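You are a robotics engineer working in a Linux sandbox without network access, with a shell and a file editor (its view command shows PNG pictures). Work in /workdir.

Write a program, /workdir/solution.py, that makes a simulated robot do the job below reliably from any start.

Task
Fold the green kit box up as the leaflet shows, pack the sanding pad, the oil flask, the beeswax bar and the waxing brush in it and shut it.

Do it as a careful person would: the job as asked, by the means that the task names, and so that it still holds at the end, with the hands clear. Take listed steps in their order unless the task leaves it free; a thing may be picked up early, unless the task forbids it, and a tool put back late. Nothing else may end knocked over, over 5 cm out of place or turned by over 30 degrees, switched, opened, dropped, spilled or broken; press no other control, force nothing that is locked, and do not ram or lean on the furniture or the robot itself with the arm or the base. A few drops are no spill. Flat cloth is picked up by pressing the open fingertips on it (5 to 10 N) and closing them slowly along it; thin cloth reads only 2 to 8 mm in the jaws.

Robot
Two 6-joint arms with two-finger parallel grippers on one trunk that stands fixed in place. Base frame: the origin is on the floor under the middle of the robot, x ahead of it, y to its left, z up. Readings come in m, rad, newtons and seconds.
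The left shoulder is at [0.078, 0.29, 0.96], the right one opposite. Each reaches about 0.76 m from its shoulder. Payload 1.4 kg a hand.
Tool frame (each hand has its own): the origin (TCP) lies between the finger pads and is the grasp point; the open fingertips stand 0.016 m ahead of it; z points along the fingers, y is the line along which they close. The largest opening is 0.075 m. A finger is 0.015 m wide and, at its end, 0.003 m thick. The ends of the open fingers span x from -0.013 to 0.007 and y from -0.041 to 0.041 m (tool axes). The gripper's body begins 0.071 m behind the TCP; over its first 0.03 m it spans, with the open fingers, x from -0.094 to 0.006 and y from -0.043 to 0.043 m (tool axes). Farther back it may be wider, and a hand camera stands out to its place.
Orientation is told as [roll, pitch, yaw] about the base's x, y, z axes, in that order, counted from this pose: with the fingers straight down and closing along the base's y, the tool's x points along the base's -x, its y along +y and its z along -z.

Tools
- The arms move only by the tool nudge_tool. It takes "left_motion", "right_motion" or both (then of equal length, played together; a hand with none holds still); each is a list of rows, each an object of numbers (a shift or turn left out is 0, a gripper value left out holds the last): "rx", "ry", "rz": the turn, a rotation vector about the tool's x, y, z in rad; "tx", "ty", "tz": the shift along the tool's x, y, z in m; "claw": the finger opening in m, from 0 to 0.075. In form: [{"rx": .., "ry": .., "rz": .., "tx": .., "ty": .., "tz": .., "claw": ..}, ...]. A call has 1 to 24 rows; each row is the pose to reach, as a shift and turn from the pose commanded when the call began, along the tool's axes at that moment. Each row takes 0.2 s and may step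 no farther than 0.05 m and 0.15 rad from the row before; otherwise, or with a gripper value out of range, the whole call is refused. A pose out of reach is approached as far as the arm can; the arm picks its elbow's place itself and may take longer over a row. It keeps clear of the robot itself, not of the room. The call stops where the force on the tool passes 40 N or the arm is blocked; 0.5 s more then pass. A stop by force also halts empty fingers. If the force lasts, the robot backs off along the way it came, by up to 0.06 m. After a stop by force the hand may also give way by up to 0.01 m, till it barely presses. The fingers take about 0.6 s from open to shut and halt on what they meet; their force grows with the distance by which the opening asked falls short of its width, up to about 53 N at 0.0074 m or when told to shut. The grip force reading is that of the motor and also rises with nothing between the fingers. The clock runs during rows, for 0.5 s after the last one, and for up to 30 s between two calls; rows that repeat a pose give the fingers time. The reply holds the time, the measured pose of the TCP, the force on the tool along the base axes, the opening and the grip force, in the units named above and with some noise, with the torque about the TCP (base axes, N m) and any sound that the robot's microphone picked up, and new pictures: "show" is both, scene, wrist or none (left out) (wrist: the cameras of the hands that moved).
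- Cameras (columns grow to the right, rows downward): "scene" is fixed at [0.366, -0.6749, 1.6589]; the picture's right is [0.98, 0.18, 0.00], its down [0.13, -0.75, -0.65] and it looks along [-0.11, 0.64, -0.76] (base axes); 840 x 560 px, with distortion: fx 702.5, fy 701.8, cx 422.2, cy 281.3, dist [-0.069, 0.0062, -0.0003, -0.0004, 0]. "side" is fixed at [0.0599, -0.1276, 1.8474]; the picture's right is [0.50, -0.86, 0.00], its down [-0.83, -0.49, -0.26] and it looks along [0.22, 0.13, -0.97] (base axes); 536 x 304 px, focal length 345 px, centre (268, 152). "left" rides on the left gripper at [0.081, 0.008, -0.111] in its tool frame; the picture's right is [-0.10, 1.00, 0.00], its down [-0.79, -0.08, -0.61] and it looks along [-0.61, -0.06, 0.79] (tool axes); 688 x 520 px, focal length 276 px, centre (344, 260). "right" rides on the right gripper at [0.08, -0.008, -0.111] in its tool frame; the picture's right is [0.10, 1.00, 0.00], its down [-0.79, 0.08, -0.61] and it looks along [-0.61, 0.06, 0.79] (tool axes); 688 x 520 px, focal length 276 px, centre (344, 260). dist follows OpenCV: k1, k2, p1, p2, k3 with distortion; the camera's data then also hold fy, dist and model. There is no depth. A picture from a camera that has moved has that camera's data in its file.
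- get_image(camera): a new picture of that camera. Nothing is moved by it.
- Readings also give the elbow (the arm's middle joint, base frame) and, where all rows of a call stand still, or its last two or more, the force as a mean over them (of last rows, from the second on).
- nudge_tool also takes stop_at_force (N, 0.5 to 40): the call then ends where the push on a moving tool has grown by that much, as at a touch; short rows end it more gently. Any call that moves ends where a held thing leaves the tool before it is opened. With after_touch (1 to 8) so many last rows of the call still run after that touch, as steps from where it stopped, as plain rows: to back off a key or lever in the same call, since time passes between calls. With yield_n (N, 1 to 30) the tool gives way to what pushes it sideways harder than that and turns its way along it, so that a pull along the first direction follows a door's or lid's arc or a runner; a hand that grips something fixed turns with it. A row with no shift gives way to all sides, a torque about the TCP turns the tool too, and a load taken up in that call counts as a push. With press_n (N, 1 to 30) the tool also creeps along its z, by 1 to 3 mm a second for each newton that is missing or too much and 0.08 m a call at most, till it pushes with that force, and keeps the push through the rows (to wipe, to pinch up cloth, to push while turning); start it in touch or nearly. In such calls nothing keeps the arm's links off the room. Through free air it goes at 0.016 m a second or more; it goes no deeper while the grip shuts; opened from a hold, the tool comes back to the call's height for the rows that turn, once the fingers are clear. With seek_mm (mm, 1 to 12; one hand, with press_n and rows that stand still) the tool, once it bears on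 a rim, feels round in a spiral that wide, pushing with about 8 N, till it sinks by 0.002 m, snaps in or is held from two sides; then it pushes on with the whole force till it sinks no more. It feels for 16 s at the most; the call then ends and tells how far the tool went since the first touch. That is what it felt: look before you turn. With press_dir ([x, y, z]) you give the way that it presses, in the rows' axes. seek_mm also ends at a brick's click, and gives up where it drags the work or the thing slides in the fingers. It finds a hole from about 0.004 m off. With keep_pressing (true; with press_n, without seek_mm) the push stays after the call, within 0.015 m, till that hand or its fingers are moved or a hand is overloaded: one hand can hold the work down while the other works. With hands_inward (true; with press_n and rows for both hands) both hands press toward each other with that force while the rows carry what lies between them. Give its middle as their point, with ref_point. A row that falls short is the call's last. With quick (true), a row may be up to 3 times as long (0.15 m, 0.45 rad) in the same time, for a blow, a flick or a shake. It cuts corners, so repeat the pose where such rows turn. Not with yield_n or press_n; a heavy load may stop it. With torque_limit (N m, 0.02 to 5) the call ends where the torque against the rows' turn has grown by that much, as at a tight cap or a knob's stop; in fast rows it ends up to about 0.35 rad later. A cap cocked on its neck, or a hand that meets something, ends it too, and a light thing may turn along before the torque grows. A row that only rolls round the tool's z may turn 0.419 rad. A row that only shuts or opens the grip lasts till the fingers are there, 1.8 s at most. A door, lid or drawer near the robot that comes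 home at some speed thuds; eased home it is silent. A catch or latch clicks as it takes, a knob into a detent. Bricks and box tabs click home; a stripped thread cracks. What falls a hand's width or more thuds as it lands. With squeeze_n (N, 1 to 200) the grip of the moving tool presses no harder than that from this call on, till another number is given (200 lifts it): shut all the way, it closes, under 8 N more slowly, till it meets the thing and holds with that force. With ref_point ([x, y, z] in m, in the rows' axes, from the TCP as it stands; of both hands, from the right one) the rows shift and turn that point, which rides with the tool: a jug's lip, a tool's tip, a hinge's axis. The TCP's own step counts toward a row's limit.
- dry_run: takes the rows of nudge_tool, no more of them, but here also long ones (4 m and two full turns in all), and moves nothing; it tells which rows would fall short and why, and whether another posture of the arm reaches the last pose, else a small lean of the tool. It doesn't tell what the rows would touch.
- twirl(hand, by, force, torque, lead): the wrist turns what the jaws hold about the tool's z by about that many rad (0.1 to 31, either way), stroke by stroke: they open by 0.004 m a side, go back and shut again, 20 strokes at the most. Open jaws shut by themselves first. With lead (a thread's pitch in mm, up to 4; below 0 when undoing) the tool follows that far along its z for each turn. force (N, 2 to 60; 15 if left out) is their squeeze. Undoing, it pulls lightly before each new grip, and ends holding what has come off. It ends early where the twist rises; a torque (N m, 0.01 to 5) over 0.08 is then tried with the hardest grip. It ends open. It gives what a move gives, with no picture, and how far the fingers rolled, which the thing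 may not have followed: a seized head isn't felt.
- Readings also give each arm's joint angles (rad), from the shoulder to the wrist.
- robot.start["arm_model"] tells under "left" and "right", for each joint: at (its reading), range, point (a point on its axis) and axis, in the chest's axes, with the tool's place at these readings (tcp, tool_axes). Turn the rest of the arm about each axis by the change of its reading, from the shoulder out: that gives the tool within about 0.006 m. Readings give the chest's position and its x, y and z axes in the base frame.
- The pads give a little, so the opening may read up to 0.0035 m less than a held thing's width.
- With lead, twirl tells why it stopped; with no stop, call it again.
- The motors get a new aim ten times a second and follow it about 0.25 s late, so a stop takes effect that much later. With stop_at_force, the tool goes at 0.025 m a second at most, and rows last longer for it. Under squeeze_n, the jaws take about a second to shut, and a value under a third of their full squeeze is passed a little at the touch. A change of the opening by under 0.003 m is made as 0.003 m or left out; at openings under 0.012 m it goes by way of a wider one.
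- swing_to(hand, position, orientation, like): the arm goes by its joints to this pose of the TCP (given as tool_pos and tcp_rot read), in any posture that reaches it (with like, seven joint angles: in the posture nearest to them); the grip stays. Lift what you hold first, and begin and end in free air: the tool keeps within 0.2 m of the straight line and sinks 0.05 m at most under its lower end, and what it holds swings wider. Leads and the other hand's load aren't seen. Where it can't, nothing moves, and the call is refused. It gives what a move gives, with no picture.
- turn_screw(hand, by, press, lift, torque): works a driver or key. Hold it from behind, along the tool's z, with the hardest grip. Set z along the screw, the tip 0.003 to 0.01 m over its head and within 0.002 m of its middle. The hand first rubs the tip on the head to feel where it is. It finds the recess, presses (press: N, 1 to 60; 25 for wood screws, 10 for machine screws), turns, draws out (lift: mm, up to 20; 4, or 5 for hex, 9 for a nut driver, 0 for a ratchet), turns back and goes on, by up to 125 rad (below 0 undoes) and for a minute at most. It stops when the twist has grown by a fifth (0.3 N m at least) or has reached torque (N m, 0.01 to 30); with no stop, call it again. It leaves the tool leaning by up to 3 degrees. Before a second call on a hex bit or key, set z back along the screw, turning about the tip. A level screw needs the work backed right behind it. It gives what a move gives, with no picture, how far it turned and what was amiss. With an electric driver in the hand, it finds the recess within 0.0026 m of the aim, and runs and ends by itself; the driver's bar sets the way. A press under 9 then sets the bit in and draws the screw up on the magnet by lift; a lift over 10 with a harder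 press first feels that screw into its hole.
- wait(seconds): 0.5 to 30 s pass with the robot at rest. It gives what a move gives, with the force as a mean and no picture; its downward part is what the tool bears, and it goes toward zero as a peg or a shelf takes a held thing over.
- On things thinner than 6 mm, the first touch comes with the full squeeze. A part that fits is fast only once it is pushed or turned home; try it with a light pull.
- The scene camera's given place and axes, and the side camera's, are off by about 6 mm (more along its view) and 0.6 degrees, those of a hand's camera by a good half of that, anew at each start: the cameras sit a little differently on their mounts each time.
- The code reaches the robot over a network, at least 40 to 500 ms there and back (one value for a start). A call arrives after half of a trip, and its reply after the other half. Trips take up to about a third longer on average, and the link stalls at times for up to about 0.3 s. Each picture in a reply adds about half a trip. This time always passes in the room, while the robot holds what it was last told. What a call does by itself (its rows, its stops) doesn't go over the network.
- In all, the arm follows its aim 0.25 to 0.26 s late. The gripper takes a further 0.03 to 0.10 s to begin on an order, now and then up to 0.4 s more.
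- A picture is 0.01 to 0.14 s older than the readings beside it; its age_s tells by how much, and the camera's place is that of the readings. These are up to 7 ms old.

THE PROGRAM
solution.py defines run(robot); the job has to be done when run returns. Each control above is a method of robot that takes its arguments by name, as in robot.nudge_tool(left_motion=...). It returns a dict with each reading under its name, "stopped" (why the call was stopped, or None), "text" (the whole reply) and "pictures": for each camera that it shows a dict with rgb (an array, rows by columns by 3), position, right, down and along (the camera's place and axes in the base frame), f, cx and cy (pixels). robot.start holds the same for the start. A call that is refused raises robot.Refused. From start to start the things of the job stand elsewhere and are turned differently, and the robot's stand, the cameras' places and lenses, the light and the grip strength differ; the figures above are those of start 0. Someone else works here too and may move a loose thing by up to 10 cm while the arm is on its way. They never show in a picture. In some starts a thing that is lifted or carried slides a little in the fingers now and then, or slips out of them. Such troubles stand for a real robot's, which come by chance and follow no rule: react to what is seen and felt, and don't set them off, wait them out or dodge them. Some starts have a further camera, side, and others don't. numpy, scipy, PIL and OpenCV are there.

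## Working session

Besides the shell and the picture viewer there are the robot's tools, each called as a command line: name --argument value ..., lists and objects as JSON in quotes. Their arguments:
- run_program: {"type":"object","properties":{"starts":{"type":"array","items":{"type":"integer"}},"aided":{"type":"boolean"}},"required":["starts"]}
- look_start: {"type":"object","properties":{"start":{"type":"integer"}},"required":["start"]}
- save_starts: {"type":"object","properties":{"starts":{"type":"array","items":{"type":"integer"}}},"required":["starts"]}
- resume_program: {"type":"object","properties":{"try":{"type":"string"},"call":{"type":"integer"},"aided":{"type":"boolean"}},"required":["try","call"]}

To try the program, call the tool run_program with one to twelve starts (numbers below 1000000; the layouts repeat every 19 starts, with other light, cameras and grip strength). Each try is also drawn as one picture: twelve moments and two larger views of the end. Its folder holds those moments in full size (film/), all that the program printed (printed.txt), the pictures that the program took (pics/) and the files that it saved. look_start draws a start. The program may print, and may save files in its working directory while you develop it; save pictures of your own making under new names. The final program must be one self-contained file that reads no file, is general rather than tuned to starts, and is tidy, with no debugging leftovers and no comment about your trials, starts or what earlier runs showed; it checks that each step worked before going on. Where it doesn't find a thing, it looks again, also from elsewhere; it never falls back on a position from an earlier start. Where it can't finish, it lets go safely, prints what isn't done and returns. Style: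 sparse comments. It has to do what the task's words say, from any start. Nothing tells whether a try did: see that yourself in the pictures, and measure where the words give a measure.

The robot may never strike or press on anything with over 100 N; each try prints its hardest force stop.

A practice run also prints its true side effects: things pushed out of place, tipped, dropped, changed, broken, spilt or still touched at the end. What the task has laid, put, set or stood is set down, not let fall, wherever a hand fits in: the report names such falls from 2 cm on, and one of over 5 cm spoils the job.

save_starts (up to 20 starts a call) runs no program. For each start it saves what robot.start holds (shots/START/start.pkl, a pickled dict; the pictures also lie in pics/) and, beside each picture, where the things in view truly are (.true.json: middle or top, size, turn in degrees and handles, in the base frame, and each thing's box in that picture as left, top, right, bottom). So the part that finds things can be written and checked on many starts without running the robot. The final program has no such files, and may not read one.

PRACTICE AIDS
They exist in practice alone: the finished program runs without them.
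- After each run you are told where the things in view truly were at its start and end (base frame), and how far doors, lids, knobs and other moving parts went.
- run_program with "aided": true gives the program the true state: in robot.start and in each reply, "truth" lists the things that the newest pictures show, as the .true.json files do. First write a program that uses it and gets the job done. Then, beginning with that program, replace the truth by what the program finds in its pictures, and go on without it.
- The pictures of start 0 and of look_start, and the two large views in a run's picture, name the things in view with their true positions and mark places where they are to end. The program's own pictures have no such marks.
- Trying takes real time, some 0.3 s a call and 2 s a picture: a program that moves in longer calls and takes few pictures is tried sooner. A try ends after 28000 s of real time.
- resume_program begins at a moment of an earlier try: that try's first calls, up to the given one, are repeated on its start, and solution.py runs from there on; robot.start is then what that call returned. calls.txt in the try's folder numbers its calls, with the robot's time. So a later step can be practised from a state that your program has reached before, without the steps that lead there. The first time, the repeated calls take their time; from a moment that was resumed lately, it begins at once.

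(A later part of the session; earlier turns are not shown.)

```bash
cd /workdir; cat src/rig.py
```

```text
# ---------------------------------------------------------------- moving
HOPELESS = 60


class Trouble(Exception):
    pass


class Setback(Trouble):
    pass


class Step:
    """A pose of the hand, with its opening, the force that it pushes with, and the box as it then stands.

    Where the work can give way in one direction only, that is its normal, and load is the force expected along it.
    The fingers may touch the work for the exempt length from their tips; the rest should keep some more room if spare is given.
    """

    def __init__(self, T, claw=None, push=np.zeros(3), point=(0, 0, TIP_Z), box=None, normal=None, load=0.0, exempt=0.05, spare=0.0):
        self.T, self.claw, self.push, self.point, self.box = T, claw, push, point, box
        self.normal, self.load, self.exempt, self.spare = normal, load, exempt, spare


def tip_of(T):
    return apply(T, (0, 0, TIP_Z))


def stand_gap(spheres):
    return gaps_to_block(spheres[:-5], np.eye(4), (-0.3, -0.5, 0), (0.15, 0.5, 0.89)).min() - 0.026


def pierces(box, A, B, width):
    """Whether a fingertip goes through the card on the straight way between two poses."""
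    tips = [(0.002, side * width / 2, TIP_Z) for side in (1, -1)]
    return any(first_hit(box, apply(A, tip), apply(B, [tip]), -1)[0] < 1 for tip in tips)


def other(hand):
    return HANDS[hand == 'left']


class Rig:
    def __init__(self, robot):
        self.robot, self.reply = robot, robot.start
        self.arms = {hand: Arm(hand, robot.start) for hand in HANDS}
        self.sight = Sight(self.arms, robot.start['pictures'])
        self.leaflet = frame(p=(2, 0, 0))
        self.span = self.carrying = self.wanted = None
        self.items = {}
        self.clicks = 0
        self.holder = self.holding = self.held = None
        self.worker, self.tries = 'right', 0
        self.dice = np.random.default_rng(0)

    def note(self, reply):
        self.reply = reply
        for arm in self.arms.values():
            arm.read(reply)
        self.clicks += reply['text'].count('click')

    @property
    def box(self):
        return self.sight.box

    def pictures(self, *cameras):
        out = []
        for name in cameras:
            if name in HANDS or name in self.sight.mounts:
                data = self.robot.get_image(camera=name)['pictures'][name]
                if name in HANDS:
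                    self.arms[name].q = ik(name, cam_pose(data) @ inv(self.arms[name].mount))[0]
                out.append(self.sight.prepare(name, data))
                if name in HANDS and name != self.holder:
                    self.sight.drift(name)
                    self.sight.see_fingers(out[-1])
        return out

    def look(self, *cameras):
        """Brings the estimate up to date; False if the box isn't seen where it should be."""
        return max(self.sight.fit(picture) for picture in self.pictures(*cameras)) > 0.6

    def send(self, paths, rest=0, again=3, may_stop=False, **options):
        """Plays the steps of one or both hands; after a harmless stop it takes them up again. False if it may stop, and did."""
        if not all(self.arms[hand].reaches(step.T) for hand, path in paths.items() for step in path):
            raise Setback('a pose is out of reach')
        rows, origins, first = [], [], {hand: self.arms[hand].cmd for hand in paths}
        last = first
        for i in range(max(map(len, paths.values())) + rest):
            steps = {hand: path[min(i, len(path) - 1)] for hand, path in paths.items()}
            goal = {hand: self.arms[hand].command(step) for hand, step in steps.items()}
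            parts = max(len(line(last[hand], goal[hand], 0.048, 0.145)) for hand in paths)
            rows += [{hand: (between(last[hand], goal[hand], (j + 1) / parts), steps[hand].claw) for hand in paths} for j in range(parts)]
            last, origins = goal, origins + [i] * parts
        for k in range(0, len(rows), 24):
            motions = {hand + '_motion': self.arms[hand].rows([row[hand] for row in rows[k:k + 24]]) for hand in paths}
            try:
                reply = self.robot.nudge_tool(**motions, **options)
            except self.robot.Refused as why:
                for arm in self.arms.values():
                    arm.resync(self.reply)
                raise Setback(why)
            self.note(reply)
            if reply['stopped']:
                for arm in self.arms.values():
                    arm.resync(reply)
                stop = re.search(r'row (\d+) \((\w+) hand\): (the held thing left)?', reply['stopped'])
                harmless = again and stop and (stop[3] and not self.carrying or stop[2] == self.holder and again > 2)
                if not (harmless or may_stop):
                    self.holder = None
                    raise Setback(reply['stopped'])
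                if self.holder and self.holder not in paths:
                    self.send({self.holder: [self.holding]}, again=2)
                if not harmless:
                    return False
                done = origins[min(k + int(stop[1]), len(rows)) - 1]
                return self.send({hand: path[done:] or path[-1:] for hand, path in paths.items()}, max(rest, 1), again - 1, may_stop, **options)
            short = re.search(r'(\w+) hand out of reach.*?row (\d+).*?short by ([\d.]+) m and ([\d.]+) rad', reply['text'])
            if short:
                end, by = k + int(short[2]) - 1, float(short[3]) + 0.2 * float(short[4])
                for hand in paths:
                    A, B = rows[end - 1][hand][0] if end else first[hand], rows[end][hand][0]
                    whole = np.linalg.norm(B[:3, 3] - A[:3, 3]) + 0.2 * np.linalg.norm(logm(A[:3, :3].T @ B[:3, :3]))
                    self.arms[hand].cmd = between(B, A, min(1.0, by / (whole + 1e-9)) * (hand == short[1]))
                if by > 0.03 or not again or short[1] == self.holder:
                    raise Setback(f'the {short[1]} hand fell short of a pose')
                self.reset(short[1])
                left = {hand: path[origins[end] + 1:] for hand, path in paths.items() if path[origins[end] + 1:]}
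                return not left or self.send(left, rest, again - 1, may_stop, **options)
        for hand in paths:
            if np.linalg.norm(tip_of(self.arms[hand].pose) - tip_of(self.arms[hand].goal)) > 0.04:
                raise Setback(f'the {hand} hand did not go where it was told')
        return True

    def reset(self, hand):
        """Gives the arm's aim anew, as a pose in the room."""
        position, turned = self.reply[hand + '_tool_pos'], self.reply[hand + '_tcp_rot']
        try:
            reply = self.robot.swing_to(hand=hand, position=list(position), orientation=list(turned), like=list(self.reply[hand + '_joint angles']))
        except self.robot.Refused:
            return
        for name in HANDS if reply['stopped'] else [hand]:
            self.arms[name].resync(reply if reply['stopped'] else self.reply)
        self.note(reply)

    def withdraw(self, hand, by=0.04, claw=None):
        """Draws the hand up and back."""
        T = self.arms[hand].goal
        way = unit(EZ - T[:3, 2])
        self.send({hand: [Step(self.raised(hand, shifted(T, d * way), 0), claw) for d in np.arange(1, 4) * by / 3]})

    def rise(self, hand):
        """Lets go and lifts the hand straight up."""
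        arm, self.carrying = self.arms[hand], None
        with suppress(Setback):
            self.send({hand: [Step(arm.goal, max(0.03, arm.width + 0.012))]}, rest=2, squeeze_n=200)
            self.ease(hand, [Step(self.raised(hand, arm.goal, height)) for height in (0.02, 0.04, 0.06, 0.08)], rows=2)
        self.reset(hand)

    def clear(self):
        """Takes both hands away from the work, whatever they were at."""
        order = sorted(HANDS, key=lambda hand: hand == self.holder)
        self.holder, self.carrying, self.wanted, self.sight.tipped = None, None, None, False
        for hand in order:
            arm = self.arms[hand]
            arm.bias, arm.fade, arm.aim = np.zeros(6), np.zeros(6), arm.q
            with suppress(Setback):
                self.send({hand: [Step(arm.goal, arm.width + 0.012 if arm.width > 0.002 else None)]}, rest=2, squeeze_n=200)
                self.withdraw(hand, 0.06)
        for hand in order:
            for _ in range(3):
                with suppress(Setback):
                    self.reset(hand)
                    self.travel(hand, home_pose(hand))
                    break

    def move(self, hand, T, claw=None, step=0.03, **options):
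        self.send({hand: [Step(P, claw) for P in line(self.arms[hand].goal, T, step)]}, **options)

    def follow(self, hand, steps, limit=14.0, gain=0.7, patience=0):
        """Goes step by step against a load, making up for what the soft joints fall short. With patience, a step that lags is repeated harder."""
        arm = self.arms[hand]
        free, extra = arm.bias, 0.0
        for step in steps:
            aim = apply(step.T, step.point)
            way = unit(aim - apply(arm.goal, step.point) + 1e-9) if step.normal is None else step.normal
            for left in range(patience, -1, -1):
                if step.normal is not None:
                    force = np.clip(0.7 * step.load + extra, 0, limit)
                    arm.bias = free + arm.yielding(arm.q, force * way, step.point)
                self.send({hand: [step]})
                self.trace(hand, step)
                behind, give = (aim - apply(arm.pose, step.point)) @ way, arm.yielding(arm.q, way, step.point)
                more = gain * behind / (give ** 2 @ STIFFNESS)
                again = left and behind > 0.004
                boost = max(0.0, 0.8 - more) if again else 0.0
                if step.normal is None:
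                    arm.bias = arm.bias + boost * give
                    again = arm.make_up(gain, limit) and again
                else:
                    extra, again = force - 0.7 * step.load + more + boost, again and force < limit
                if not again:
                    break

    def trace(self, hand, step):
        pass

    def ease(self, hand, steps, rows=5, **options):
        """Goes through the steps while giving up what follow has made up."""
        arm = self.arms[hand]
        arm.fade = arm.bias / rows
        self.send({hand: steps}, max(0, rows - len(steps)), **options)
        arm.bias, arm.fade = np.zeros(6), np.zeros(6)

    # ------------------------------------------------------------ choosing how to hold the hand
    def spheres(self, hand):
        """Where the arm is, and where it is told to be."""
        arm = self.arms[hand]
        return arm_spheres(hand, arm.pose, arm.width, arm.q), arm_spheres(hand, arm.cmd, arm.width, ik(hand, arm.cmd)[0])

    def step_spheres(self, hand, step, q):
        arm = self.arms[hand]
        width = arm.width if step.claw is None else step.claw
        real, force = arm_spheres(hand, step.T, width, q), step.push + (0 if step.normal is None else step.load * step.normal)
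        if not force.any():
            return real, real, 0.0
        offsets = arm.yielding(q, force, step.point)
        overload = arm.overload(q, offsets)
        aim = q + offsets / max(1.0, overload)
        beyond = np.maximum(np.maximum(Q_LOW - aim, aim - Q_HIGH), 0).max()
        return real, arm_spheres(hand, fk(hand, aim), width, aim), (max(0, overload - 0.8) / 0.25) ** 2 + (beyond / 0.05) ** 2

    def swept(self, hand, steps):
        real, told, _ = zip(*(self.step_spheres(hand, step, self.arms[hand].joints_for(step.T)[0]) for step in steps))
        return np.vstack(real), np.vstack(told)

    def reach_cost(self, hand, T):
        q, short = self.arms[hand].joints_for(T)
        over = np.maximum(np.maximum(Q_LOW - q, q - Q_HIGH) + rad(12), 0) / rad(6)
        return (over ** 4).sum() + (max(0, short + 0.04) / 0.018) ** 4, q

    def room_cost(self, hand, step, q, rival, free=False):
        """How near the arm comes to the furniture, the work, the other arm and its own strength; free: the fingertips count too."""
        S, told, strain = self.step_spheres(hand, step, q)
        box = step.box or self.box
        want = np.clip(0.2 * SETBACK - 0.006, 0.015 if free else -1, 0.025)
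        near = (SETBACK > step.exempt) | free
        gaps = {'table': (S[:, 2] - S[:, 3] - TABLE - want)[near],
                'leaflet': gaps_to_block(S, self.leaflet, (0, -0.2, 0), (0.05, 0.23, 0.31)) - np.maximum(want, 0.004),
                'stand': 2 * min(stand_gap(S), stand_gap(told) - 0.004),
                'box': (box.gaps(S) - want * 0.7 - step.spare)[near],
                'items': self.item_gaps(S) - np.maximum(want * 0.7, 0.002) - step.spare / 2}
        if rival:
            gaps['arm'] = min(gaps_between(S, rival[0]).min() - 0.016, gaps_between(told, rival[1]).min() - 0.026)
        if free and self.carrying and self.carrying[0] == hand:
            load = np.c_[apply(step.T, self.carrying[1]), np.full(len(self.carrying[1]), 0.015)]
            gaps['load'] = np.minimum(box.gaps(load), self.item_gaps(load)) - step.spare
        self.tight = {name: np.min(gap) for name, gap in gaps.items()}
        return strain + sum((max(0, -gap) / 0.006) ** 3 for gap in self.tight.values())

    def item_gaps(self, spheres):
        return np.min([np.ones(len(spheres))] + [gaps_to_block(spheres, F, ITEMS[name].low, ITEMS[name].high)
                                                 for name, F in self.items.items() if name != self.wanted], 0)

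    def cost(self, hand, steps, rival, ceiling=np.inf, free=False):
        reach = [self.reach_cost(hand, step.T) for step in steps]
        worst = max(c for c, _ in reach) + sum(np.abs(a[1] - b[1]).max() > 2.5 for a, b in zip(reach, reach[1:])) * 100
        room = 0.0
        for step, (_, q) in zip(steps, reach):
            if worst + room >= ceiling:
                break
            room = max(room, self.room_cost(hand, step, q, rival, free))
        return worst + room

    def choose(self, hand, options, steps_of, rival=None, ceiling=HOPELESS, free=False):
        """Of (dislike, option) pairs, the option whose steps are best in reach and clear, and its cost."""
        best, pick = ceiling, None
        for dislike, option in sorted(options, key=lambda pair: pair[0]):
            if dislike >= best:
                break
            cost = dislike + self.cost(hand, steps_of(option), rival, best - dislike, free)
            if cost < best:
                best, pick = cost, option
        return pick, best

    # ------------------------------------------------------------ through free air
    def joint_path(self, hand, poses):
        arm = self.arms[hand]
        qs = [arm.joints_for(T)[0] for T in poses]
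        out = []
        for a, b in zip(qs, qs[1:]):
            count = int(np.abs(b - a).max() / 0.055) + 1
            out += [arm.true_pose(a + (b - a) * (i + 1) / count, np.zeros(6)) for i in range(count)]
        return out

    def raised(self, hand, T, height):
        """The pose lifted till the fingertips are that high over the table, drawn in as far as the reach needs."""
        T = shifted(T, EZ * max(0, TABLE + height - apply(T, (0, 0, TIP_Z))[2]))
        inward = unit((BASES[hand] - T[:3, 3]) * [1, 1, 0])
        for _ in range(12):
            q, short = self.arms[hand].joints_for(T)
            if short < -0.01:
                break
            T = shifted(T, 0.01 * inward)
        return self.arms[hand].true_pose(np.clip(q, Q_LOW + 0.04, Q_HIGH - 0.04), np.zeros(6))

    def route(self, hand, T, claw):
        """The clearest of some ways to the pose: out from where the hand is, over, and in."""
        arm, rival = self.arms[hand], self.spheres(other(hand))
        here, best, opening = arm.goal, (np.inf, None), arm.width if claw is None else claw
        ways = [(height * 8 + 0.7 * by_home + 6 * (out + into), height, by_home, out, into)
                for height, by_home, out, into in product((0.08, 0.11, 0.145, 0.18, 0.23, 0.28), (0, 1, 2), (0, 0.05), (0, 0.05))]
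        for dislike, height, by_home, out, into in sorted(ways):
            if dislike >= best[0] or best[0] < 3:
                break
            start, end = here @ frame(p=-out * EZ), T @ frame(p=-into * EZ)
            top, over = self.raised(hand, start, height), self.raised(hand, end, height)
            via = [self.raised(hand, home_pose(hand), height)] * (by_home == 2) + [self.raised(hand, between(top, over, 0.5) @ frame(p=-0.1 * EZ), height)] * (by_home == 1)
            legs = [self.joint_path(hand, poses) for poses in ([here] + line(here, start, 0.015) + line(start, top, 0.015), [top] + via + [over],
                                                               [over] + line(over, end, 0.015) + line(end, T, 0.015))]
            legs = [[Step(P, claw if i else None) for P in leg] for i, leg in enumerate(legs)]
            dislike += 15 * any(pierces(self.box, A, B, width) for A, B, width in ((here, start, arm.width), (start, top, arm.width), (over, end, opening), (end, T, opening)))
            cost = dislike
            for step in legs[1] + legs[0] + legs[2]:
                away = min(np.linalg.norm(tip_of(step.T) - tip_of(P)) for P in (here, T))
                step.spare = np.interp(away, (0.045, 0.1), (0, 0.016))
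                room = self.room_cost(hand, step, arm.joints_for(step.T)[0], rival, away > 0.045) * (1 if away > 0.045 else 0.3)
                cost = max(cost, dislike + room + 1000 * (not arm.reaches(step.T)))
                if cost >= best[0]:
                    break
            else:
                best = cost, legs
        return best

    def park(self, hand):
        if np.linalg.norm(self.arms[hand].goal - home_pose(hand)) > 0.05:
            self.travel(hand, home_pose(hand))

    def travel(self, hand, T, claw=None):
        self.travel_cost, legs = self.route(hand, T, claw)
        steps = [Step(self.arms[hand].goal)]
        for leg, gap in zip(legs, (0.018, 0.03, 0.015)):
            for step in leg:
                if len(line(steps[-1].T, step.T, gap, 3.3 * gap)) > 1:
                    steps.append(step)
            steps.append(leg[-1])
        self.send({hand: steps[1:] + [Step(T, claw)]})


def home_pose(hand):
    return frame(DOWN, (0.32, 0.41 if hand == 'left' else -0.38, TABLE + 0.19))
```

```bash
cd /workdir; cat src/job.py src/shut.py src/dev.py
```

```text
# ---------------------------------------------------------------- the job
ON_BASE = [('base', spot) for spot in ((0, -0.03), (0, 0.03), (0, -0.05), (0, 0.05), (0, 0), (0.04, 0), (-0.04, 0))]
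ON_LID = [('lid', spot) for spot in ((0.02, 0), (0, 0), (0.02, 0.03), (0.02, -0.03), (0.05, 0), (-0.015, 0))]
ON_RIM = [('wall top', (0.0035, along)) for along in (0, 0.04, -0.04, 0.07, -0.07)]
ON_FLAT = [('lid', (0.09, 0)), ('lid', (0.04, 0))] + ON_BASE
WING_PLACES = (0, 0.015, -0.015)
FLAP_PLACES = (0, 0.025, -0.025, 0.048, -0.048)


def any_angle(name, top=130, least=-12):
    return [{name: angle} for angle in range(least, top, 3)]


def total(rig, names):
    return sum(rig.box.angles[name] for name in names)


def persist(rig, what, done, action, check, tries=6):
    """Repeats an action till the check shows that it has worked."""
    for rig.tries in range(tries):
        if done():
            return
        try:
            action()
        except Setback as why:
            say('SETBACK', why)
            rig.clear()
        check()
    if not done():
        raise Trouble(f'could not {what}')


def lift_panel(rig, name, places, holds):
    persist(rig, 'lift the ' + name, lambda: rig.box.angles[name] > (14 if rig.tries < 2 else 9), lambda: peel(rig, [name], places, holds),
            lambda: inspect(rig, [any_angle(name, 60)]), 8)


def fold_panel(rig, name, top, enough, places, holds):
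    def action():
        if rig.box.angles[name] < 9:
            peel(rig, [name], places, holds)
        else:
            fold_over(rig, name, top + 3 * rig.tries, places, holds)

    def check():
        inspect(rig, [any_angle(name)] + [any_angle(ear, 12, -39) for ear in ears_of(name)])
    lift_panel(rig, name, places, holds)
    persist(rig, 'fold the ' + name, lambda: rig.box.angles[name] > enough - 2 * max(0, rig.tries - 1), action, check)


def far_first(rig, part):
    return sorted((f'left {part}', f'right {part}'), key=lambda name: -rig.box.frames[name][0, 3])


def get_ready(rig):
    pictures = [rig.sight.prepare(name, data) for name, data in rig.robot.start['pictures'].items()]
    if find_box(rig, pictures) < 0.6:
        seek_box(rig)
    rig.leaflet = find_leaflet(rig, pictures)
    for hand in HANDS:
        rig.travel(hand, home_pose(hand))
    rig.look('scene', 'side')
    for hand in HANDS:
        calibrate(rig, hand)
        if hand == 'right':
            find_items(rig, ITEMS)
        rig.travel(hand, home_pose(hand))
    ys = np.r_[rim(rig.box)[:, 1], [F[1, 3] for F in rig.items.values()]]
    rig.span = ys.min(), ys.max()


def lift_inner_wall(rig):
    persist(rig, 'lift the inner wall', lambda: total(rig, FRONT) > (13 if rig.tries < 2 else 9), lambda: peel(rig, FRONT[1:], [0, 0.012, -0.012], ON_BASE),
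            lambda: inspect(rig, [[{'wall top': angle / 3, 'inner wall': angle * 2 / 3} for angle in range(-6, 70, 3)]]), 8)


def fold_side(rig, name):
    fold_panel(rig, name, 153, 80, (0, 0.03, -0.03, 0.055, -0.055), ON_BASE)


def fold_sides(rig):
    names = far_first(rig, 'side')[::1 if rig.box.pose[0, 3] < 0.42 else -1]
    for name in names:
        fold_side(rig, name)
        square_up(rig)
    for name in names:
        fold_side(rig, name)


def fold_ears(rig, end):
    for name in far_first(rig, end + ' ear')[::-1]:
        persist(rig, 'fold the ' + name, lambda: rig.box.angles[name] > 76, lambda: fold_ear(rig, name, ON_FLAT), lambda: inspect(rig, [any_angle(name, least=-39)]), 4)


def fold_front(rig):
    shapes = [dict(zip(FRONT, angles)) for angles in product(range(0, 91, 10), (8, 25, 45), range(15, 100, 12))] + [{name: LOCKED[name] for name in FRONT}]

    def check():
        if rig.clicks < 2:
            inspect(rig, [shapes] + [any_angle(name, 140, 45) for name in ('left front ear', 'right front ear', *SIDES)])
    lift_inner_wall(rig)
    persist(rig, 'fold the front wall', lambda: total(rig, FRONT) > 262, lambda: roll_front(rig, ON_BASE), check, 5)


def fold_back(rig):
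    def check():
        inspect(rig, [any_angle('back wall', 60), any_angle('flap', 60)])
    for name in far_first(rig, 'wing'):
        lift_panel(rig, name, WING_PLACES, ON_BASE)
    lift_panel(rig, 'flap', FLAP_PLACES, ON_BASE)
    persist(rig, 'raise the back wall', lambda: rig.box.angles['back wall'] > 9, lambda: raise_back(rig, ON_BASE), check)
    persist(rig, 'lay the lid back', lambda: rig.box.angles['back wall'] < 21.5 + 2 * rig.tries, lambda: lay_back(rig, ON_BASE), check)


def fold_lid(rig):
    for name in far_first(rig, 'wing'):
        fold_panel(rig, name, 168, 84, WING_PLACES, ON_LID)
    rig.mark('wings')
    fold_panel(rig, 'flap', 100, 42, FLAP_PLACES, ON_LID)
    let_go(rig)
    for hand in HANDS:
        rig.travel(hand, home_pose(hand))
    inspect(rig, [any_angle('back wall', 60)])


def free_back_wall(rig):
    """Back ears that have been brushed outward would jam the back wall."""
    for name in ('left back ear', 'right back ear'):
        def check():
            inspect(rig, [any_angle(name, 110, 50)])
        check()
        persist(rig, 'turn the ' + name + ' in', lambda: rig.box.angles[name] > 79 - 2 * rig.tries, lambda: fold_ear(rig, name, ON_RIM, 102), check, 3)


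def shut_box(rig):
    def action():
        if total(rig, ('back wall', 'lid')) > 158 and rig.tries % 3:
            return press_lid(rig)
        if rig.box.angles['back wall'] < 35:
            tries = rig.tries
            with suppress(Trouble):
                free_back_wall(rig)
            rig.tries = tries
        shut_lid(rig, ON_RIM)
    persist(rig, 'shut the lid', lambda: total(rig, ('back wall', 'lid')) > 178, action, lambda: see_lid(rig))


# ---------------------------------------------------------------- shutting
SHUT = {'back wall': 88, 'lid': 94, 'flap': 86}
LID_SHAPES = ([{'back wall': wall, 'lid': lid, 'flap': 55} for wall, lid in product(range(13, 88, 10), range(0, 70, 10))]
              + [{**SHUT, 'lid': lid, 'flap': 55 if lid < 70 else 90} for lid in (54, 60, 66, 72, 78, 83, 88)] + [SHUT])


def shut_lid(rig, holds, span=0.07, pin=0.01):
    """One hand pushes the lid over and holds it ajar on both fingertips, the other tucks the flap in."""
    wall, lid, kept = (rig.box.angles[name] for name in ('back wall', 'lid', 'flap'))
    # A lid that is bent already is pushed at its crease till the back wall stands, or its wings would sweep the ears along.
    rest, bent = wall + lid, lid > 27 and wall < 75
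    start = max(135, 92 + lid) if bent else rest

    def state(total, flap=kept):
        upright = min(wall + total - rest, np.interp(total, (140, 160), (90, 87)))
        return rig.box.folded({'back wall': upright, 'lid': total - upright, 'flap': flap})

    def push(option, total, back=0.0, more=0.0):
        along, tilt, lean, roll, low, last = option
        now = state(total)
        R = hand_axes(now.crease('back wall'), min(-last, max(total - 180, np.interp(total, (60, 110), (-tilt, -low)))), lean, roll)
        side = np.sign(-R[:, 1] @ now.crease('back wall')[:3, 0])
        overlap = np.interp(total, (45, 95), (0.02, PANELS['lid'].length - span - pin))
        T, (out, _) = against(now, 'lid', R, along, overlap, side, back, flank=total < 65)
        claw = np.interp(total, (60, 100, 164, 170), (0, span, span, span * (not last)))
        inward = now.frames['lid'][:3, 2]
        pinning = np.interp(total - 180 + low, (0, 10), (0, 9))
        turning = max(0.0, resistance('lid', total, rest) - pinning * pin) / (out + PANELS['back wall'].length * (total < 90)) + more
        point = (0.002, side * claw / 2 * (turning - pinning) / (turning + pinning + 1e-9), TIP_Z)
        return Step(T @ frame(p=(0, -side * claw / 2, 0)), claw, turning * inward + pinning * unit(inward - EZ), point, now)

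    def prop(option, angle, back=0.0):
        along, tilt, lean, roll, low, _ = option
        now = rig.box.folded({'back wall': angle})
        R = hand_axes(now.crease('back wall'), -np.interp(angle + lid, (60, 110), (tilt, low)), lean, roll)
        T, _ = against(now, 'lid', R, along, PANELS['lid'].length - pin - 0.004, back=back, flank=False)
        return Step(T, 0.0, (back <= 0) * 4 * now.frames['back wall'][:3, 2], box=now)

    def steps_of(option):
        first = [prop(option, wall, 0.012), prop(option, 90)] if bent else [push(option, rest, 0.012)]
        return first + [push(option, total) for total in (45, 65, 90, 120, 145, 165, 180) if total > start]

    def tuck(option, total, flap, back=0.0):
        along, tilt, lean, roll = option
        now = state(total, flap)
        T, _ = against(now, 'flap', hand_axes(now.crease('front wall'), -tilt, lean, roll), along, 0.014, back=back, flank=False)
        return Step(T, 0.0, now.frames['flap'][:3, 2] * resistance('flap', flap, kept) / 0.03, box=now)

    def lower(*totals, more=0.0):
        rig.send({hand: [push(option, total, more=more) for total in totals]})
        rig.trace(hand, push(option, totals[-1]))
        rig.sight.expect({name: state(totals[-1]).angles[name] for name in ('back wall', 'lid')}, 4)

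    options = [((along / 0.03) ** 2 + ((tilt - 50) / 15) ** 2 + (lean / 25) ** 2 + ((45 - low) / 8) ** 2 + last / 10, (along, tilt, lean, roll, low, last))
               for along, tilt, lean, roll, low, last in product((0, 0.025, -0.025), (50, 40, 62), (0, 15, -15, 30, -30), (0, 180), (45, 38), (0, 10, 20))]
    hand, option = assign(rig, 'shut the lid', options, steps_of, holds)
    helper, way = other(hand), rig.box.crease('front wall')[:3, 0]
    options = [((along / 0.025) ** 2 + ((tilt - 35) / 20) ** 2 + (lean / 30) ** 2 + (roll % 90 != 0) * 0.3 + rig.tries * rig.dice.random(), (along, tilt, lean, roll))
               for along, tilt, lean, roll in product((0, 0.02, -0.02), (45, 35, 25, 15, 5), (0, 15, -15, 30, -30, 42, -42), range(0, 360, 45))]
    grip, cost = rig.choose(helper, options, lambda o: [tuck(o, 155, kept, 0.012), tuck(o, 160, 100)], rig.swept(hand, [push(option, a) for a in (155, 165)]), 400)
    if grip is None:
        raise Trouble('no way to tuck the flap in')
    say(f'{helper[0]} tuck', grip, f'cost {cost:.1f}')

    approach(rig, hand, lambda: steps_of(option)[0].T, steps_of(option)[0].claw)
    if bent:
        rig.follow(hand, [prop(option, angle) for angle in np.linspace(wall, 90, 7)], limit=4)
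        upright, spread = prop(option, 90), push(option, start)
        rig.send({hand: [Step(between(upright.T, spread.T, t), t * span, upright.push) for t in np.linspace(0, 1, 6)]})
    marks = [start] + [a for a in (55, 80, 100, 120, 133) if a > start + 6] + [145]
    for a, b in zip(marks, marks[1:]):
        lower(*np.linspace(a, b, int(abs(b - a) / 5) + 2)[1:])
        rig.arms[hand].make_up(0.5, 2)
    let_go(rig)
    rig.travel(helper, shifted(tuck(grip, 155, kept, 0.012).T, 0.04 * way), 0.0)
    lower(148, 151, 153, 155)
    rig.sight.loosen(0.006)
    rig.look('scene', helper)
    ajar = rig.box.angles['back wall'] + rig.box.angles['lid'] - 155
    rig.follow(helper, [tuck(grip, 155 + ajar, kept, back) for back in (0.012, 0.004, 0.0)], limit=3)
    for total, flap in zip((155, 155, 155, 156, 158, 161, 164), (kept + 12, 78, 88, 97, 101, 100, 99)):
        tucking = tuck(grip, total + ajar * (total < 157), flap)
        rig.send({helper: [tucking], hand: [push(option, total, more=2 * (total > 157))]})
        rig.trace(helper, tucking)
        rig.arms[helper].make_up(0.6, 4)
    rig.ease(helper, [Step(shifted(tucking.T, d * (way + 0.5 * EZ))) for d in (0, 0.005, 0.015, 0.03, 0.05)])
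    lower(168, 172, 176, 180, more=4)
    last = push(option, 182, more=10)
    rig.ease(hand, [last])
    rig.trace(hand, last)
    rig.send({hand: [Step(last.T, None, part * last.push, last.point) for part in (0.6, 0.3, 0)] + [Step(shifted(last.T, z * EZ)) for z in (0.01, 0.03, 0.06)]})
    rig.sight.expect(SHUT, 4)


def press_lid(rig):
    """Presses a lid home that stands ajar with its flap inside."""
    rest = rig.box.angles['lid']

    def pressing(option, angle, down=0.0, lift=0.0):
        now = rig.box.folded({'lid': angle})
        step = hold_steps(now, option, down)[0]
        return Step(shifted(step.T, lift * EZ), 0.0, step.push, step.point, now)

    spots = [('lid', (out, along)) for out in (0.11, 0.085) for along in (0, 0.03, -0.03)]
    plans = {hand: rig.choose(hand, hold_options(hand, rig.box, spots), lambda o: [pressing(o, rest, 0, 0.015), pressing(o, 94, 12)], rig.spheres(other(hand)))
             for hand in HANDS}
    hand = rig.worker = min(HANDS, key=lambda hand: plans[hand][1])
    option = plans[hand][0]
    if option is None:
        raise Setback('no way to press the lid')
    rig.travel(hand, pressing(option, rest, 0, 0.025).T, 0.0)
    rig.send({hand: [pressing(option, angle, 4) for angle in np.linspace(rest, 94, 5)] + [pressing(option, 94, down) for down in (8, 12 + 3 * rig.tries)]}, rest=1)
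    rig.trace(hand, pressing(option, 94))
    rig.ease(hand, [pressing(option, 94, down) for down in (8, 4)] + [pressing(option, 94, 0, lift) for lift in (0, 0.02, 0.05)])


def see_lid(rig):
    """With the hands away, measures how the lid stands by the box's outline: from the fixed cameras, then also from near by."""
    rig.clear()
    pictures = rig.pictures(*ALL_CAMERAS)
    rig.sight.match_outline(pictures, LID_SHAPES)
    target, hand = apply(rig.box.pose, (0, 0, 0.05)), HANDS[int(rig.box.pose[1, 3] < 0)]

    def poorness(C):
        way = unit(target - C[:3, 3]) @ rig.box.pose[:3, :3]
        return 15 * abs(way[2] + 0.6) + 6 * abs(way[1])
    with suppress(Setback):
        look_at(rig, hand, target, poorness, (0.12, 0.17))
        rig.sight.match_outline(pictures + rig.pictures(hand, 'scene'), LID_SHAPES)
    rig.worker = hand
    rig.checked([LID_SHAPES], 0, 0)

import pickle, base64, zlib, time
np.set_printoptions(precision=1, suppress=True, linewidth=170)
LOG = None
def say(*a): print(*a, file=LOG, flush=True) if LOG else print(*a)
def short(n): return ''.join(w[0] for w in n.split()) if ' ' in n else n[:2]
EDGE = {(372, 185): .165}
class Spy:
    def __init__(self, robot, g): self.robot, self.g, self.start, self.Refused = robot, g, robot.start, robot.Refused; self.cmd = {h: g.arms[h].cmd for h in HANDS}
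    def get_image(self, **k): r = self.robot.get_image(**k); self.g.seen(r); return r
    def wait(self, **k): r = self.robot.wait(**k); self.g.seen(r); return r
    def swing_to(self, **k):
        r = self.robot.swing_to(**k); self.g.seen(r); h = k['hand']; say('  SWING', h, r['stopped'])
        self.cmd[h] = read_pose({h + '_tool_pos': k['position'], h + '_tcp_rot': k['orientation']}, h); return r
    def nudge_tool(self, **k):
        rows = {h: [(self.cmd[h] @ frame(expm([w['r' + c] for c in 'xyz']), [w['t' + c] for c in 'xyz']), w.get('claw')) for w in k[h + '_motion']] for h in HANDS if h + '_motion' in k}
        r = self.robot.nudge_tool(**k); self.g.seen(r)
        for h in rows: self.cmd[h] = read_pose(r, h) if r['stopped'] else rows[h][-1][0]
        self.g.record.append(dict(call=self.g.calls, rows=rows, opt={a: b for a, b in k.items() if 'motion' not in a}, reply={a: b for a, b in r.items() if a != 'pictures'}))
        if r['stopped']:
            self.cmd = {h: read_pose(r, h) for h in HANDS}
            say('  STOPPED', r['stopped'])
            for h in rows: say('  STOP call', self.g.calls, h, 'rows', len(rows[h]), 'q', deg(ik(h, read_pose(r, h))[0]), 'last', deg(ik(h, rows[h][-1][0])[0]))
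        return r
def dump(g):
    d = {k: v for k, v in g.__dict__.items() if k not in ('robot', 'reply', 'arms', 'sight', 'holding', 'log', 'record')}
    s = g.holding
    d.update(arm_dicts={h: dict(a.__dict__) for h, a in g.arms.items()}, sight_dict={k: v for k, v in g.sight.__dict__.items() if k not in ('arms', 'known', 'last', 'lenses')}, hold_state=s and (s.T, s.claw, s.push, s.point))
    return pickle.dumps(d)
def restore(g, data):
    g.__dict__.update(pickle.loads(data))
    g.arms = {h: Arm.__new__(Arm) for h in HANDS}; g.sight = Sight.__new__(Sight)
    g.sight.__dict__.update(g.__dict__.pop('sight_dict'), arms=g.arms, known=(None, None), lenses={h: Lens(h, dict(f=276, cx=344, cy=260, rgb=np.zeros((520, 688), bool))) for h in HANDS})
    for k, v in dict(items={}, wanted=None, carrying=None, worker='right', span=None).items(): g.__dict__.setdefault(k, v)
    for h, d in g.__dict__.pop('arm_dicts').items(): g.arms[h].__dict__.update(d, x=g.sight.x[Sight.PARTS[h]])
    s = g.__dict__.pop('hold_state'); g.holding = s and Step(*s)
    return g
class DevRig(Rig):
    parts = 1; verbose = True; blind = False; help = False; tries = 0; dice = np.random.default_rng(0)
    def __init__(self, robot, state=None):
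        self.calls = 0; self.true = dict.fromkeys(PANELS, 0.0); self.things = {}; self.log = []
        if state: restore(self, zlib.decompress(base64.b64decode(state))); self.clicks = 0; self.reply = robot.start
        else: Rig.__init__(self, robot)
        self.record = []; self.robot = Spy(robot, self)
        self.calls -= 1; self.seen(robot.start)
    def mark(self, name):
        open(f'ck_{name}_{self.calls}.txt', 'w').write(base64.b64encode(zlib.compress(dump(self))).decode())
        say('MARK', name, self.calls, 't', self.time, self.status())
        if name in ('packed', 'shut') and 'green kit box' in self.things: say('ITEMS', *[(k.split()[1], (apply(inv(self.true_pose()), t['centre']) * 1000).round()) for k, t in self.things.items() if k in ITEMS])
    def seen(self, r):
        self.calls += 1; self.time = r.get('time', getattr(self, 'time', 0))
        if 'click' in r['text'] or 'thud' in r['text']: say('  SOUND', [l for l in r['text'].split('\n') if 'click' in l or 'thud' in l])
        for x in r.get('truth') or []:
            if 'now' in x: self.true[x['name'][14:].replace('lid wing', 'wing').replace('lid flap', 'flap')] = x['now']
            else: self.things[x['name']] = x
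        t = {x['name'][14:]: x for x in r.get('truth') or []}
        if 'back wall' not in t and not self.sight.tipped and 'centre' in t.get('lid flap', {}):
            b = rad(np.arange(0, 92, 0.5)); l, f = rad(self.true['lid']), rad(self.true['flap']); B = self.true_pose(); c = apply(inv(B), t['lid flap']['centre'])
            z = 0.0015 + .053 * np.sin(b) + .1378 * np.sin(b + l) + .0222 * np.sin(b + l + f); y = -.0741 - .053 * np.cos(b) - .1378 * np.cos(b + l) - .0222 * np.cos(b + l + f)
            self.true['back wall'] = deg(b[np.argmin((z - c[2]) ** 2 + (y - c[1]) ** 2)])
    def true_pose(self):
        b = self.things['green kit box']
        return frame(turn(EZ, b['yaw'] + 180), (*b['centre'][:2], TABLE))
    def peek(self):
        self.sight.expect({k: v for k, v in self.true.items() if k != 'base'}, 1.0)
        if self.blind: B = self.true_pose(); self.sight.x[56:59] = B[0, 3], B[1, 3], np.arctan2(B[1, 0], B[0, 0])
    def status(self):
        if 'green kit box' not in self.things: return ''
        b = self.things['green kit box']
        return ' '.join(f'{short(k)}={v:.0f}' for k, v in self.true.items() if abs(v) > 1.5) + f" | {b['centre'][0]:.3f} {b['centre'][1]:.3f} {b['yaw']:.0f}" + (f" tilt {b['tilt']}" if b['tilt'] else '')
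    def belief(self):
        b = self.box
        return ' '.join(f'{short(k)}={v:.0f}' for k, v in b.angles.items() if abs(v) > 1.5) + f" | {b.pose[0, 3]:.3f} {b.pose[1, 3]:.3f} {deg(wrap(self.sight.x[58] + np.pi)):.0f}"
    def trace(self, h, s):
        if self.verbose:
            a = self.arms[h]; B = self.box.pose[:3, :3]
            want = ' '.join(f'{short(k)}:{v:.0f}' for k, v in s.box.angles.items() if abs(v - self.box.angles[k]) > 2) if s.box else ''
            say(f'   {self.calls} {h[0]} {want} err', (apply(a.pose, s.point) - apply(s.T, s.point)) @ B * 1000, 'load', a.load(a.spring - a.q) @ B, f'w {a.width * 1000:.0f}/{-1 if s.claw is None else s.claw * 1000:.0f} g {a.grip:.0f}', self.status())
    def held_state(self):
        if self.holder:
            a = self.arms[self.holder]; say('   holder', self.holder, 'tip err', (apply(a.pose, self.holding.point) - apply(self.holding.T, self.holding.point)) * 1000, 'load', a.load(a.spring - a.q), 'F', a.force)
    def planned(self, hand, what, option, cost, steps_of):
        tight = {}; reach = 0; self.held_state()
        for s in steps_of(option):
            c, q = self.reach_cost(hand, s.T); reach = max(reach, c); self.room_cost(hand, s, q, self.spheres(other(hand)))
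            for k, v in self.tight.items(): tight[k] = min(v, tight.get(k, 1))
        say(f'{hand[0]} {what}', str(option).replace('np.float64', ''), f'cost {cost:.1f} reach {reach:.1f}', {k: round(v * 1000) for k, v in tight.items() if v < 0})
    def pictures(self, *cams):
        out = Rig.pictures(self, *cams)
        for i, p in enumerate(out): self.log.append(dict(cam=p.camera, call=self.calls - len(out) + 1 + i, state=zlib.compress(dump(self))))
        return out
    def look(self, *cams):
        tips = {h: apply(inv(self.box.pose), tip_of(self.arms[h].pose)) for h in cams if h in HANDS}
        f = max(self.sight.fit(picture) for picture in self.pictures(*cams))
        say(f'  {self.calls} look', *cams, f'{f:.2f}', *[(apply(inv(self.box.pose), tip_of(self.arms[h].pose)) - t) * 1000 for h, t in tips.items()], self.errors())
        return f > 0.6
    def errors(self):
        if 'green kit box' not in self.things: return ''
        B = self.true_pose(); b = self.box
        return ('' if self.sight.tipped else f'pose {(b.pose[:2, 3] - B[:2, 3]) * 1000} {deg(wrap(self.sight.x[58] - np.arctan2(B[1, 0], B[0, 0]))):.1f} ') + ' '.join(f'{short(k)}:{b.angles[k]:.0f}/{v:.0f}' for k, v in self.true.items() if abs(v - b.angles[k]) > 3.5)
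    def checked(self, choices, margin, views):
        b = self.box
        bad = [n for c in choices for n in c[0] if abs(sum(self.true[k] - b.angles[k] for k in c[0])) > 8]
        say('=>', self.calls, self.status(), f'|| m {margin:.0f} v{views}', self.errors(), 'BADEST' if bad else '')
        if bad and self.help: self.sight.expect({n: self.true[n] for n in bad}, 3)
    def spotted(self, found, hand):
        out = []
        for k, F in found.items():
            t = self.things.get(k)
            if t and 'green kit box' in self.things:
                D = inv(frame(turn(EZ, t['yaw']), t['centre'])) @ self.true_pose() @ inv(self.box.pose) @ F
                out.append(f"{k.split()[1]} {(D[:2, 3] * 1000).round()} {(deg(np.arctan2(D[1, 0], D[0, 0])) + 90) % (360 if 'flask' in k else 180) - 90:.0f}" + (f" tilt {t['tilt']}" if t.get('tilt') else ''))
        say(f'  {self.calls} see', hand[0], *out)
    def true_slip(self, name, F):
        t = self.things.get(name)
        return '' if not t or 'green kit box' not in self.things else apply(inv(F) @ self.box.pose @ inv(self.true_pose()), t['centre']) * 1000
    def travel(self, h, T, claw=None):
        Rig.travel(self, h, T, claw)
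        if self.travel_cost > 12: say(f'  TRAVEL {h} cost {self.travel_cost:.0f}')
    def snap(self, *cams): self.pictures(*cams)
def run(robot):
    global LOG
    LOG = open('log.txt', 'w')
    g = DevRig(robot, STATE)
    try: play(g)
    except Trouble as e: say('TROUBLE', e); print('TROUBLE', e)
    except Exception:
        import traceback; say('CRASH', traceback.format_exc())
    finally:
        say('END', g.calls, g.time, g.status())
        pickle.dump(g.log, open('log.pkl', 'wb')); pickle.dump((g.record, {h: a.__dict__ for h, a in g.arms.items()}), open('record.pkl', 'wb'))
STATE = None
```

```bash
cd /workdir; cat tmp/t1.py | head -40; cat tmp/b3.py | head -60; cat src/place.py
```

```text
exec(open('/workdir/tmp/b3.py').read().split("if __name__")[0])
_t=Rig.travel; _s=Rig.send
def tr(g,h,T,claw=None):
    c,legs=g.route(h,T,claw)
    if c>30:
        a=g.arms[h]; print('BAD',c,'target',deg(a.joints_for(T)[0]),a.joints_for(T)[1],tip_of(T)*1000,'from',tip_of(a.goal)*1000)
        for i,leg in enumerate(legs):
            for s in leg:
                q,sh=a.joints_for(s.T); rc=g.room_cost(h,s,q,g.spheres(other(h)),True)
                if not a.reaches(s.T) or rc>c/2: print(i,deg(q),round(sh,3),(tip_of(s.T)*1000).round(),round(rc),{k:round(v*1000) for k,v in g.tight.items() if v<0})
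    _t(g,h,T,claw)
def sd(g,paths,*a,**k):
    r=g.robot.robot; r.touch={}; x=_s(g,paths,*a,**k)
    if g.carrying: print('  ',g.calls,[(tip_of(g.arms[h].pose)*1000).round() for h in paths],round(g.arms[g.carrying[0]].width*1000),sorted({(a,b) for a,b in r.touch if g.wanted not in b}),contacts(r)[:150])
    if g.calls>45: raise SystemExit
    return x
Rig.travel=tr; Rig.send=sd
print(packer(6,6,False))
exec(open('/workdir/tmp/rl.py').read())
def _true(g,k):
    g.seen(g.robot.robot.reply()); T=g.robot.robot.pose(k); yaw=np.arctan2(T[1,0],T[0,0])
    return frame(expm(EZ*yaw),(T[0,3]+RNG.normal(0,.001),T[1,3]+RNG.normal(0,.001),T[2,3]-0.009))
def see_items(g,hand,names,*a):
    f={k:_true(g,k) for k in names}; g.items.update(f); return f
def find_items(g,names): see_items(g,'left',names)
def look_past(g,name,hand,grip,backward):
    g.look(); F=g.arms[hand].pose@inv(grip_pose(name,grip)[0]); return (inv(F)@g.robot.robot.pose(name))[0,3]
def see_lid(g): g.clear(); g.look(); g.peek(); say('=>',g.status())
def packer(n,seed,shut=True):
    c=restore(DevRig.__new__(DevRig),open(f'/workdir/tmp/cov_{n}_folded.pkl','rb').read())
    r=sim.Sim(n,seed=seed); P=c.box.pose; a=np.arctan2(P[1,0],P[0,0])
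    r.d.qpos[:7]=np.r_[P[:2,3],.7415,np.cos(a/2),0,0,np.sin(a/2)]
    for k in ITEMS: i=r.m.jnt_qposadr[r.m.body(k).jntadr[0]]; r.d.qpos[i:i+2]=c.items[k][:2,3]
    for k,v in {**LOCKED,'wall top':89,'inner wall':91,'left back ear':84,'right back ear':84,'left lid wing':88,'right lid wing':88,'lid flap':52,'back wall':20}.items():
        i=r.names.index(k); r.most[i]=rad(min(160,most(v))); r.m.qpos_spring[r.ih[i]]=r.d.qpos[r.ih[i]]=rad(v)
    r.latched=True
    for k in FRONT: r.m.jnt_range[r.m.joint(k).id]=rad([88.5,91.5])
    r.preset({})
    g=DevRig(r); g.verbose=False; g.peek(); g.leaflet=c.leaflet; g.span=c.span; find_items(g,ITEMS)
    for h in HANDS: g.travel(h,home_pose(h))
    r.touch={}; s0=st(g); say(s0); B0=g.true_pose(); pack(g); s1=st(g)
    t=sorted({f"{a.split('_')[0].replace('finger','f')}-{short(b) if ' ' in b else b}" for a,b in r.touch if not any(k in b for k in ITEMS)})
    moved=np.linalg.norm(g.true_pose()[:2,3]-B0[:2,3])*1000
    out=f"moved {moved:.0f} {' '.join(re.findall(r'(?:bw|[lr]be|fl|[lr]w)=[-0-9]+',s1))} touch {t} "+str([(apply(inv(g.true_pose()),r.pose(k)[:3,3])*1000).round().astype(int).tolist() for k in ITEMS]).replace(' ','')
    if shut:
        g.verbose=True; shut_box(g); out+=' SHUT '+' '.join(re.findall(r'(?:bw|li|fl)=[-0-9]+',st(g)))+f' tries {g.tries}'
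    return out
if __name__=='__main__':
    batch([('pk',packer,int(n),int(n),{}) for n in sys.argv[1:]])


# ---------------------------------------------------------------- laying the blank straight
def rim(box, names=NAMES):
    """Points along the cut edges, as spheres just over the table."""
    pts = np.vstack([apply(box.frames[name], EDGE_AT[EDGE_PANEL == NAMES.index(name)]) for name in names])
    return np.c_[pts[:, :2], np.full(len(pts), TABLE + 0.009), np.zeros(len(pts))]


def slid(start, goal, share):
    middle = frame(p=(0, -0.06, 0))
    return between(start @ middle, goal @ middle, share) @ inv(middle)


def best_place(rig):
    """How awkward the best pose of the box is for the arms, of those clear of the things around, and that pose; None if it lies well enough."""
    start, own = rig.box.pose, rig.box.moved(np.eye(4))
    edge, wall = rig.leaflet[0, 3] - DEPTH, rig.leaflet[0, 3]
    facing, tray = np.sign(start[0, 0]), rig.box.angles['front wall'] > 45
    ends = ((['flap'], 0.05), (['left wing', 'right wing'], 0.025)) if tray else ((['inner wall'], 0.04),)
    parts = [(rim(own, names)[::3], room) for names, room in ends]
    whole = rim(own)[::2]
    near, far, least, behind, ahead = (0.375, 0.40, 0.125, 0.115, 0.18) if tray else (0.395, 0.42, 0.06, 0.085, 0.145)

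    def at(pose, spheres):
        return np.c_[apply(pose, spheres[:, :3])[:, :2], spheres[:, 2:]]

    def awkward(pose):
        x, y = pose[0, 3], pose[1, 3] * facing
        return ((deg(np.arcsin(pose[1, 0])) / 5) ** 2 + (max(0, near - x, x - far) / 0.016) ** 2 + (max(0, y - 0.15) / 0.04) ** 2 + max(0, least - y) / 0.012
                + (max(0, edge + behind - x) / 0.008) ** 2 + (max(0, x + ahead - wall) / 0.008) ** 2)

    def clearances(spheres):
        return np.array([gaps_to_block(spheres, F, ITEMS[name].low, ITEMS[name].high).min() for name, F in rig.items.items() if name != rig.wanted])

    def crowded(pose):
        cost = sum(4 * (max(0, 1 - rig.item_gaps(at(pose, pts)).min() / room)) ** 2 for pts, room in parts)
        count = int(np.linalg.norm(at(pose, whole) - at(start, whole), axis=1).max() / 0.012) + 1
        path = np.vstack([at(slid(start, pose, t), whole) for t in np.arange(1, count + 1) / count])
        beyond = max(0, path[:, 1].max() - rig.span[1], path[:, 0].max() - max(wall - 0.01, at(start, whole)[:, 0].max()))
        bumps = np.maximum(0, np.minimum(0.008, clearances(at(start, whole))) - clearances(path))
        return cost + (beyond / 0.01) ** 2 + ((bumps / 0.004) ** 2).sum()

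    poses = [frame(turn(EZ, 90 - 90 * facing + yaw), (x, start[1, 3] + dy, TABLE))
             for yaw, x, dy in product((0, 4, -4, 8, -8, 13, -13), np.arange(0.34, 0.47, 0.0125), np.arange(-0.105, 0.11, 0.015))]
    best, pick = awkward(start) + crowded(start) - 2.5, None
    for dislike, pose in sorted(((awkward(pose) + 5 * np.linalg.norm(pose[:3, 3] - start[:3, 3]), pose) for pose in poses), key=lambda pair: pair[0]):
        if dislike >= best:
            break
        best, pick = min((best, pick), (dislike + crowded(pose), pose), key=lambda pair: pair[0])
    return best, pick


def slide(rig, goal):
    """Takes a standing wall between the jaws and draws the box over the table by it."""
    def held(option, share, claw=0.0, lift=0.0):
        name, along, lean, flip = option
        now = rig.box.moved(slid(rig.box.pose, goal, share))
        F = now.frames[name]
        R = tool(F[:3, :3] @ turn(EZ, lean) @ -EX, y=flip * F[:3, 2])
        return Step(shifted(at_point(R, apply(F, (0.028, along, 0.0035 * (name == 'front wall'))), (0.002, 0, TIP_Z)), lift * EZ), claw, box=now)

    walls = [name for name in ('front wall', *SIDES) if rig.box.angles[name] > 65]
    options = [((along / 0.04) ** 2 + (lean / 22) ** 2 + rig.tries * rig.dice.random(), (name, along, lean, flip))
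               for name, along, lean, flip in product(walls, (0, 0.035, -0.035), (0, 15, -15, 28, -28), (1, -1))]
    plans = {hand: rig.choose(hand, options, lambda o: [held(o, share, 0.032, lift) for share in (0, 1) for lift in (0, 0.03)],
                              rig.swept(other(hand), [Step(home_pose(other(hand)))])) for hand in HANDS}
    hand = rig.worker = min(HANDS, key=lambda hand: plans[hand][1])
    option = plans[hand][0]
    if option is None:
        raise Setback('no way to shift the box')
    rig.planned(hand, 'slide it', option, plans[hand][1], lambda o: [held(o, t) for t in (0, 1)])
    rig.park(other(hand))
    approach(rig, hand, lambda: held(option, 0, lift=0.04).T, 0.032)
    rig.follow(hand, [held(option, 0, 0.032, lift) for lift in (0.015, 0)], limit=2)
    rig.send({hand: [held(option, 0, claw) for claw in (0.022, 0.014, 0.007, 0)]}, rest=1, squeeze_n=200)
    count = len(line(held(option, 0).T, held(option, 1).T, 0.008, 0.03))
    rig.send({hand: [held(option, share, lift=0.004) for share in np.linspace(0, 1, count + 1)]})
    rig.follow(hand, [held(option, 1)], limit=2)
    rig.trace(hand, held(option, 1))
    rig.ease(hand, [held(option, 1, 0.032, lift) for lift in (0, 0, 0, 0.012, 0.03, 0.055)], rows=6)
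    rig.sight.x[Sight.BOX:Sight.BOX + 3] = goal[0, 3], goal[1, 3], np.arctan2(goal[1, 0], goal[0, 0])


def square_up(rig):
    for rig.tries in range(2):
        _, goal = best_place(rig)
        if goal is None:
            return
        say('GOAL', goal[:2, 3] * 1000, deg(np.arctan2(goal[1, 0], goal[0, 0])).round(), rig.status())
        let_go(rig)
        try:
            slide(rig, goal)
        except Setback as why:
            say('SETBACK', why)
            rig.clear()
        rig.sight.loosen(0.01)
        if not rig.look('scene', rig.worker):
            seek_box(rig)
        if rig.box.angles['front wall'] < 65:
            inspect(rig, [any_angle(name, 100, 50) for name in SIDES if rig.box.angles[name] > 50])
```

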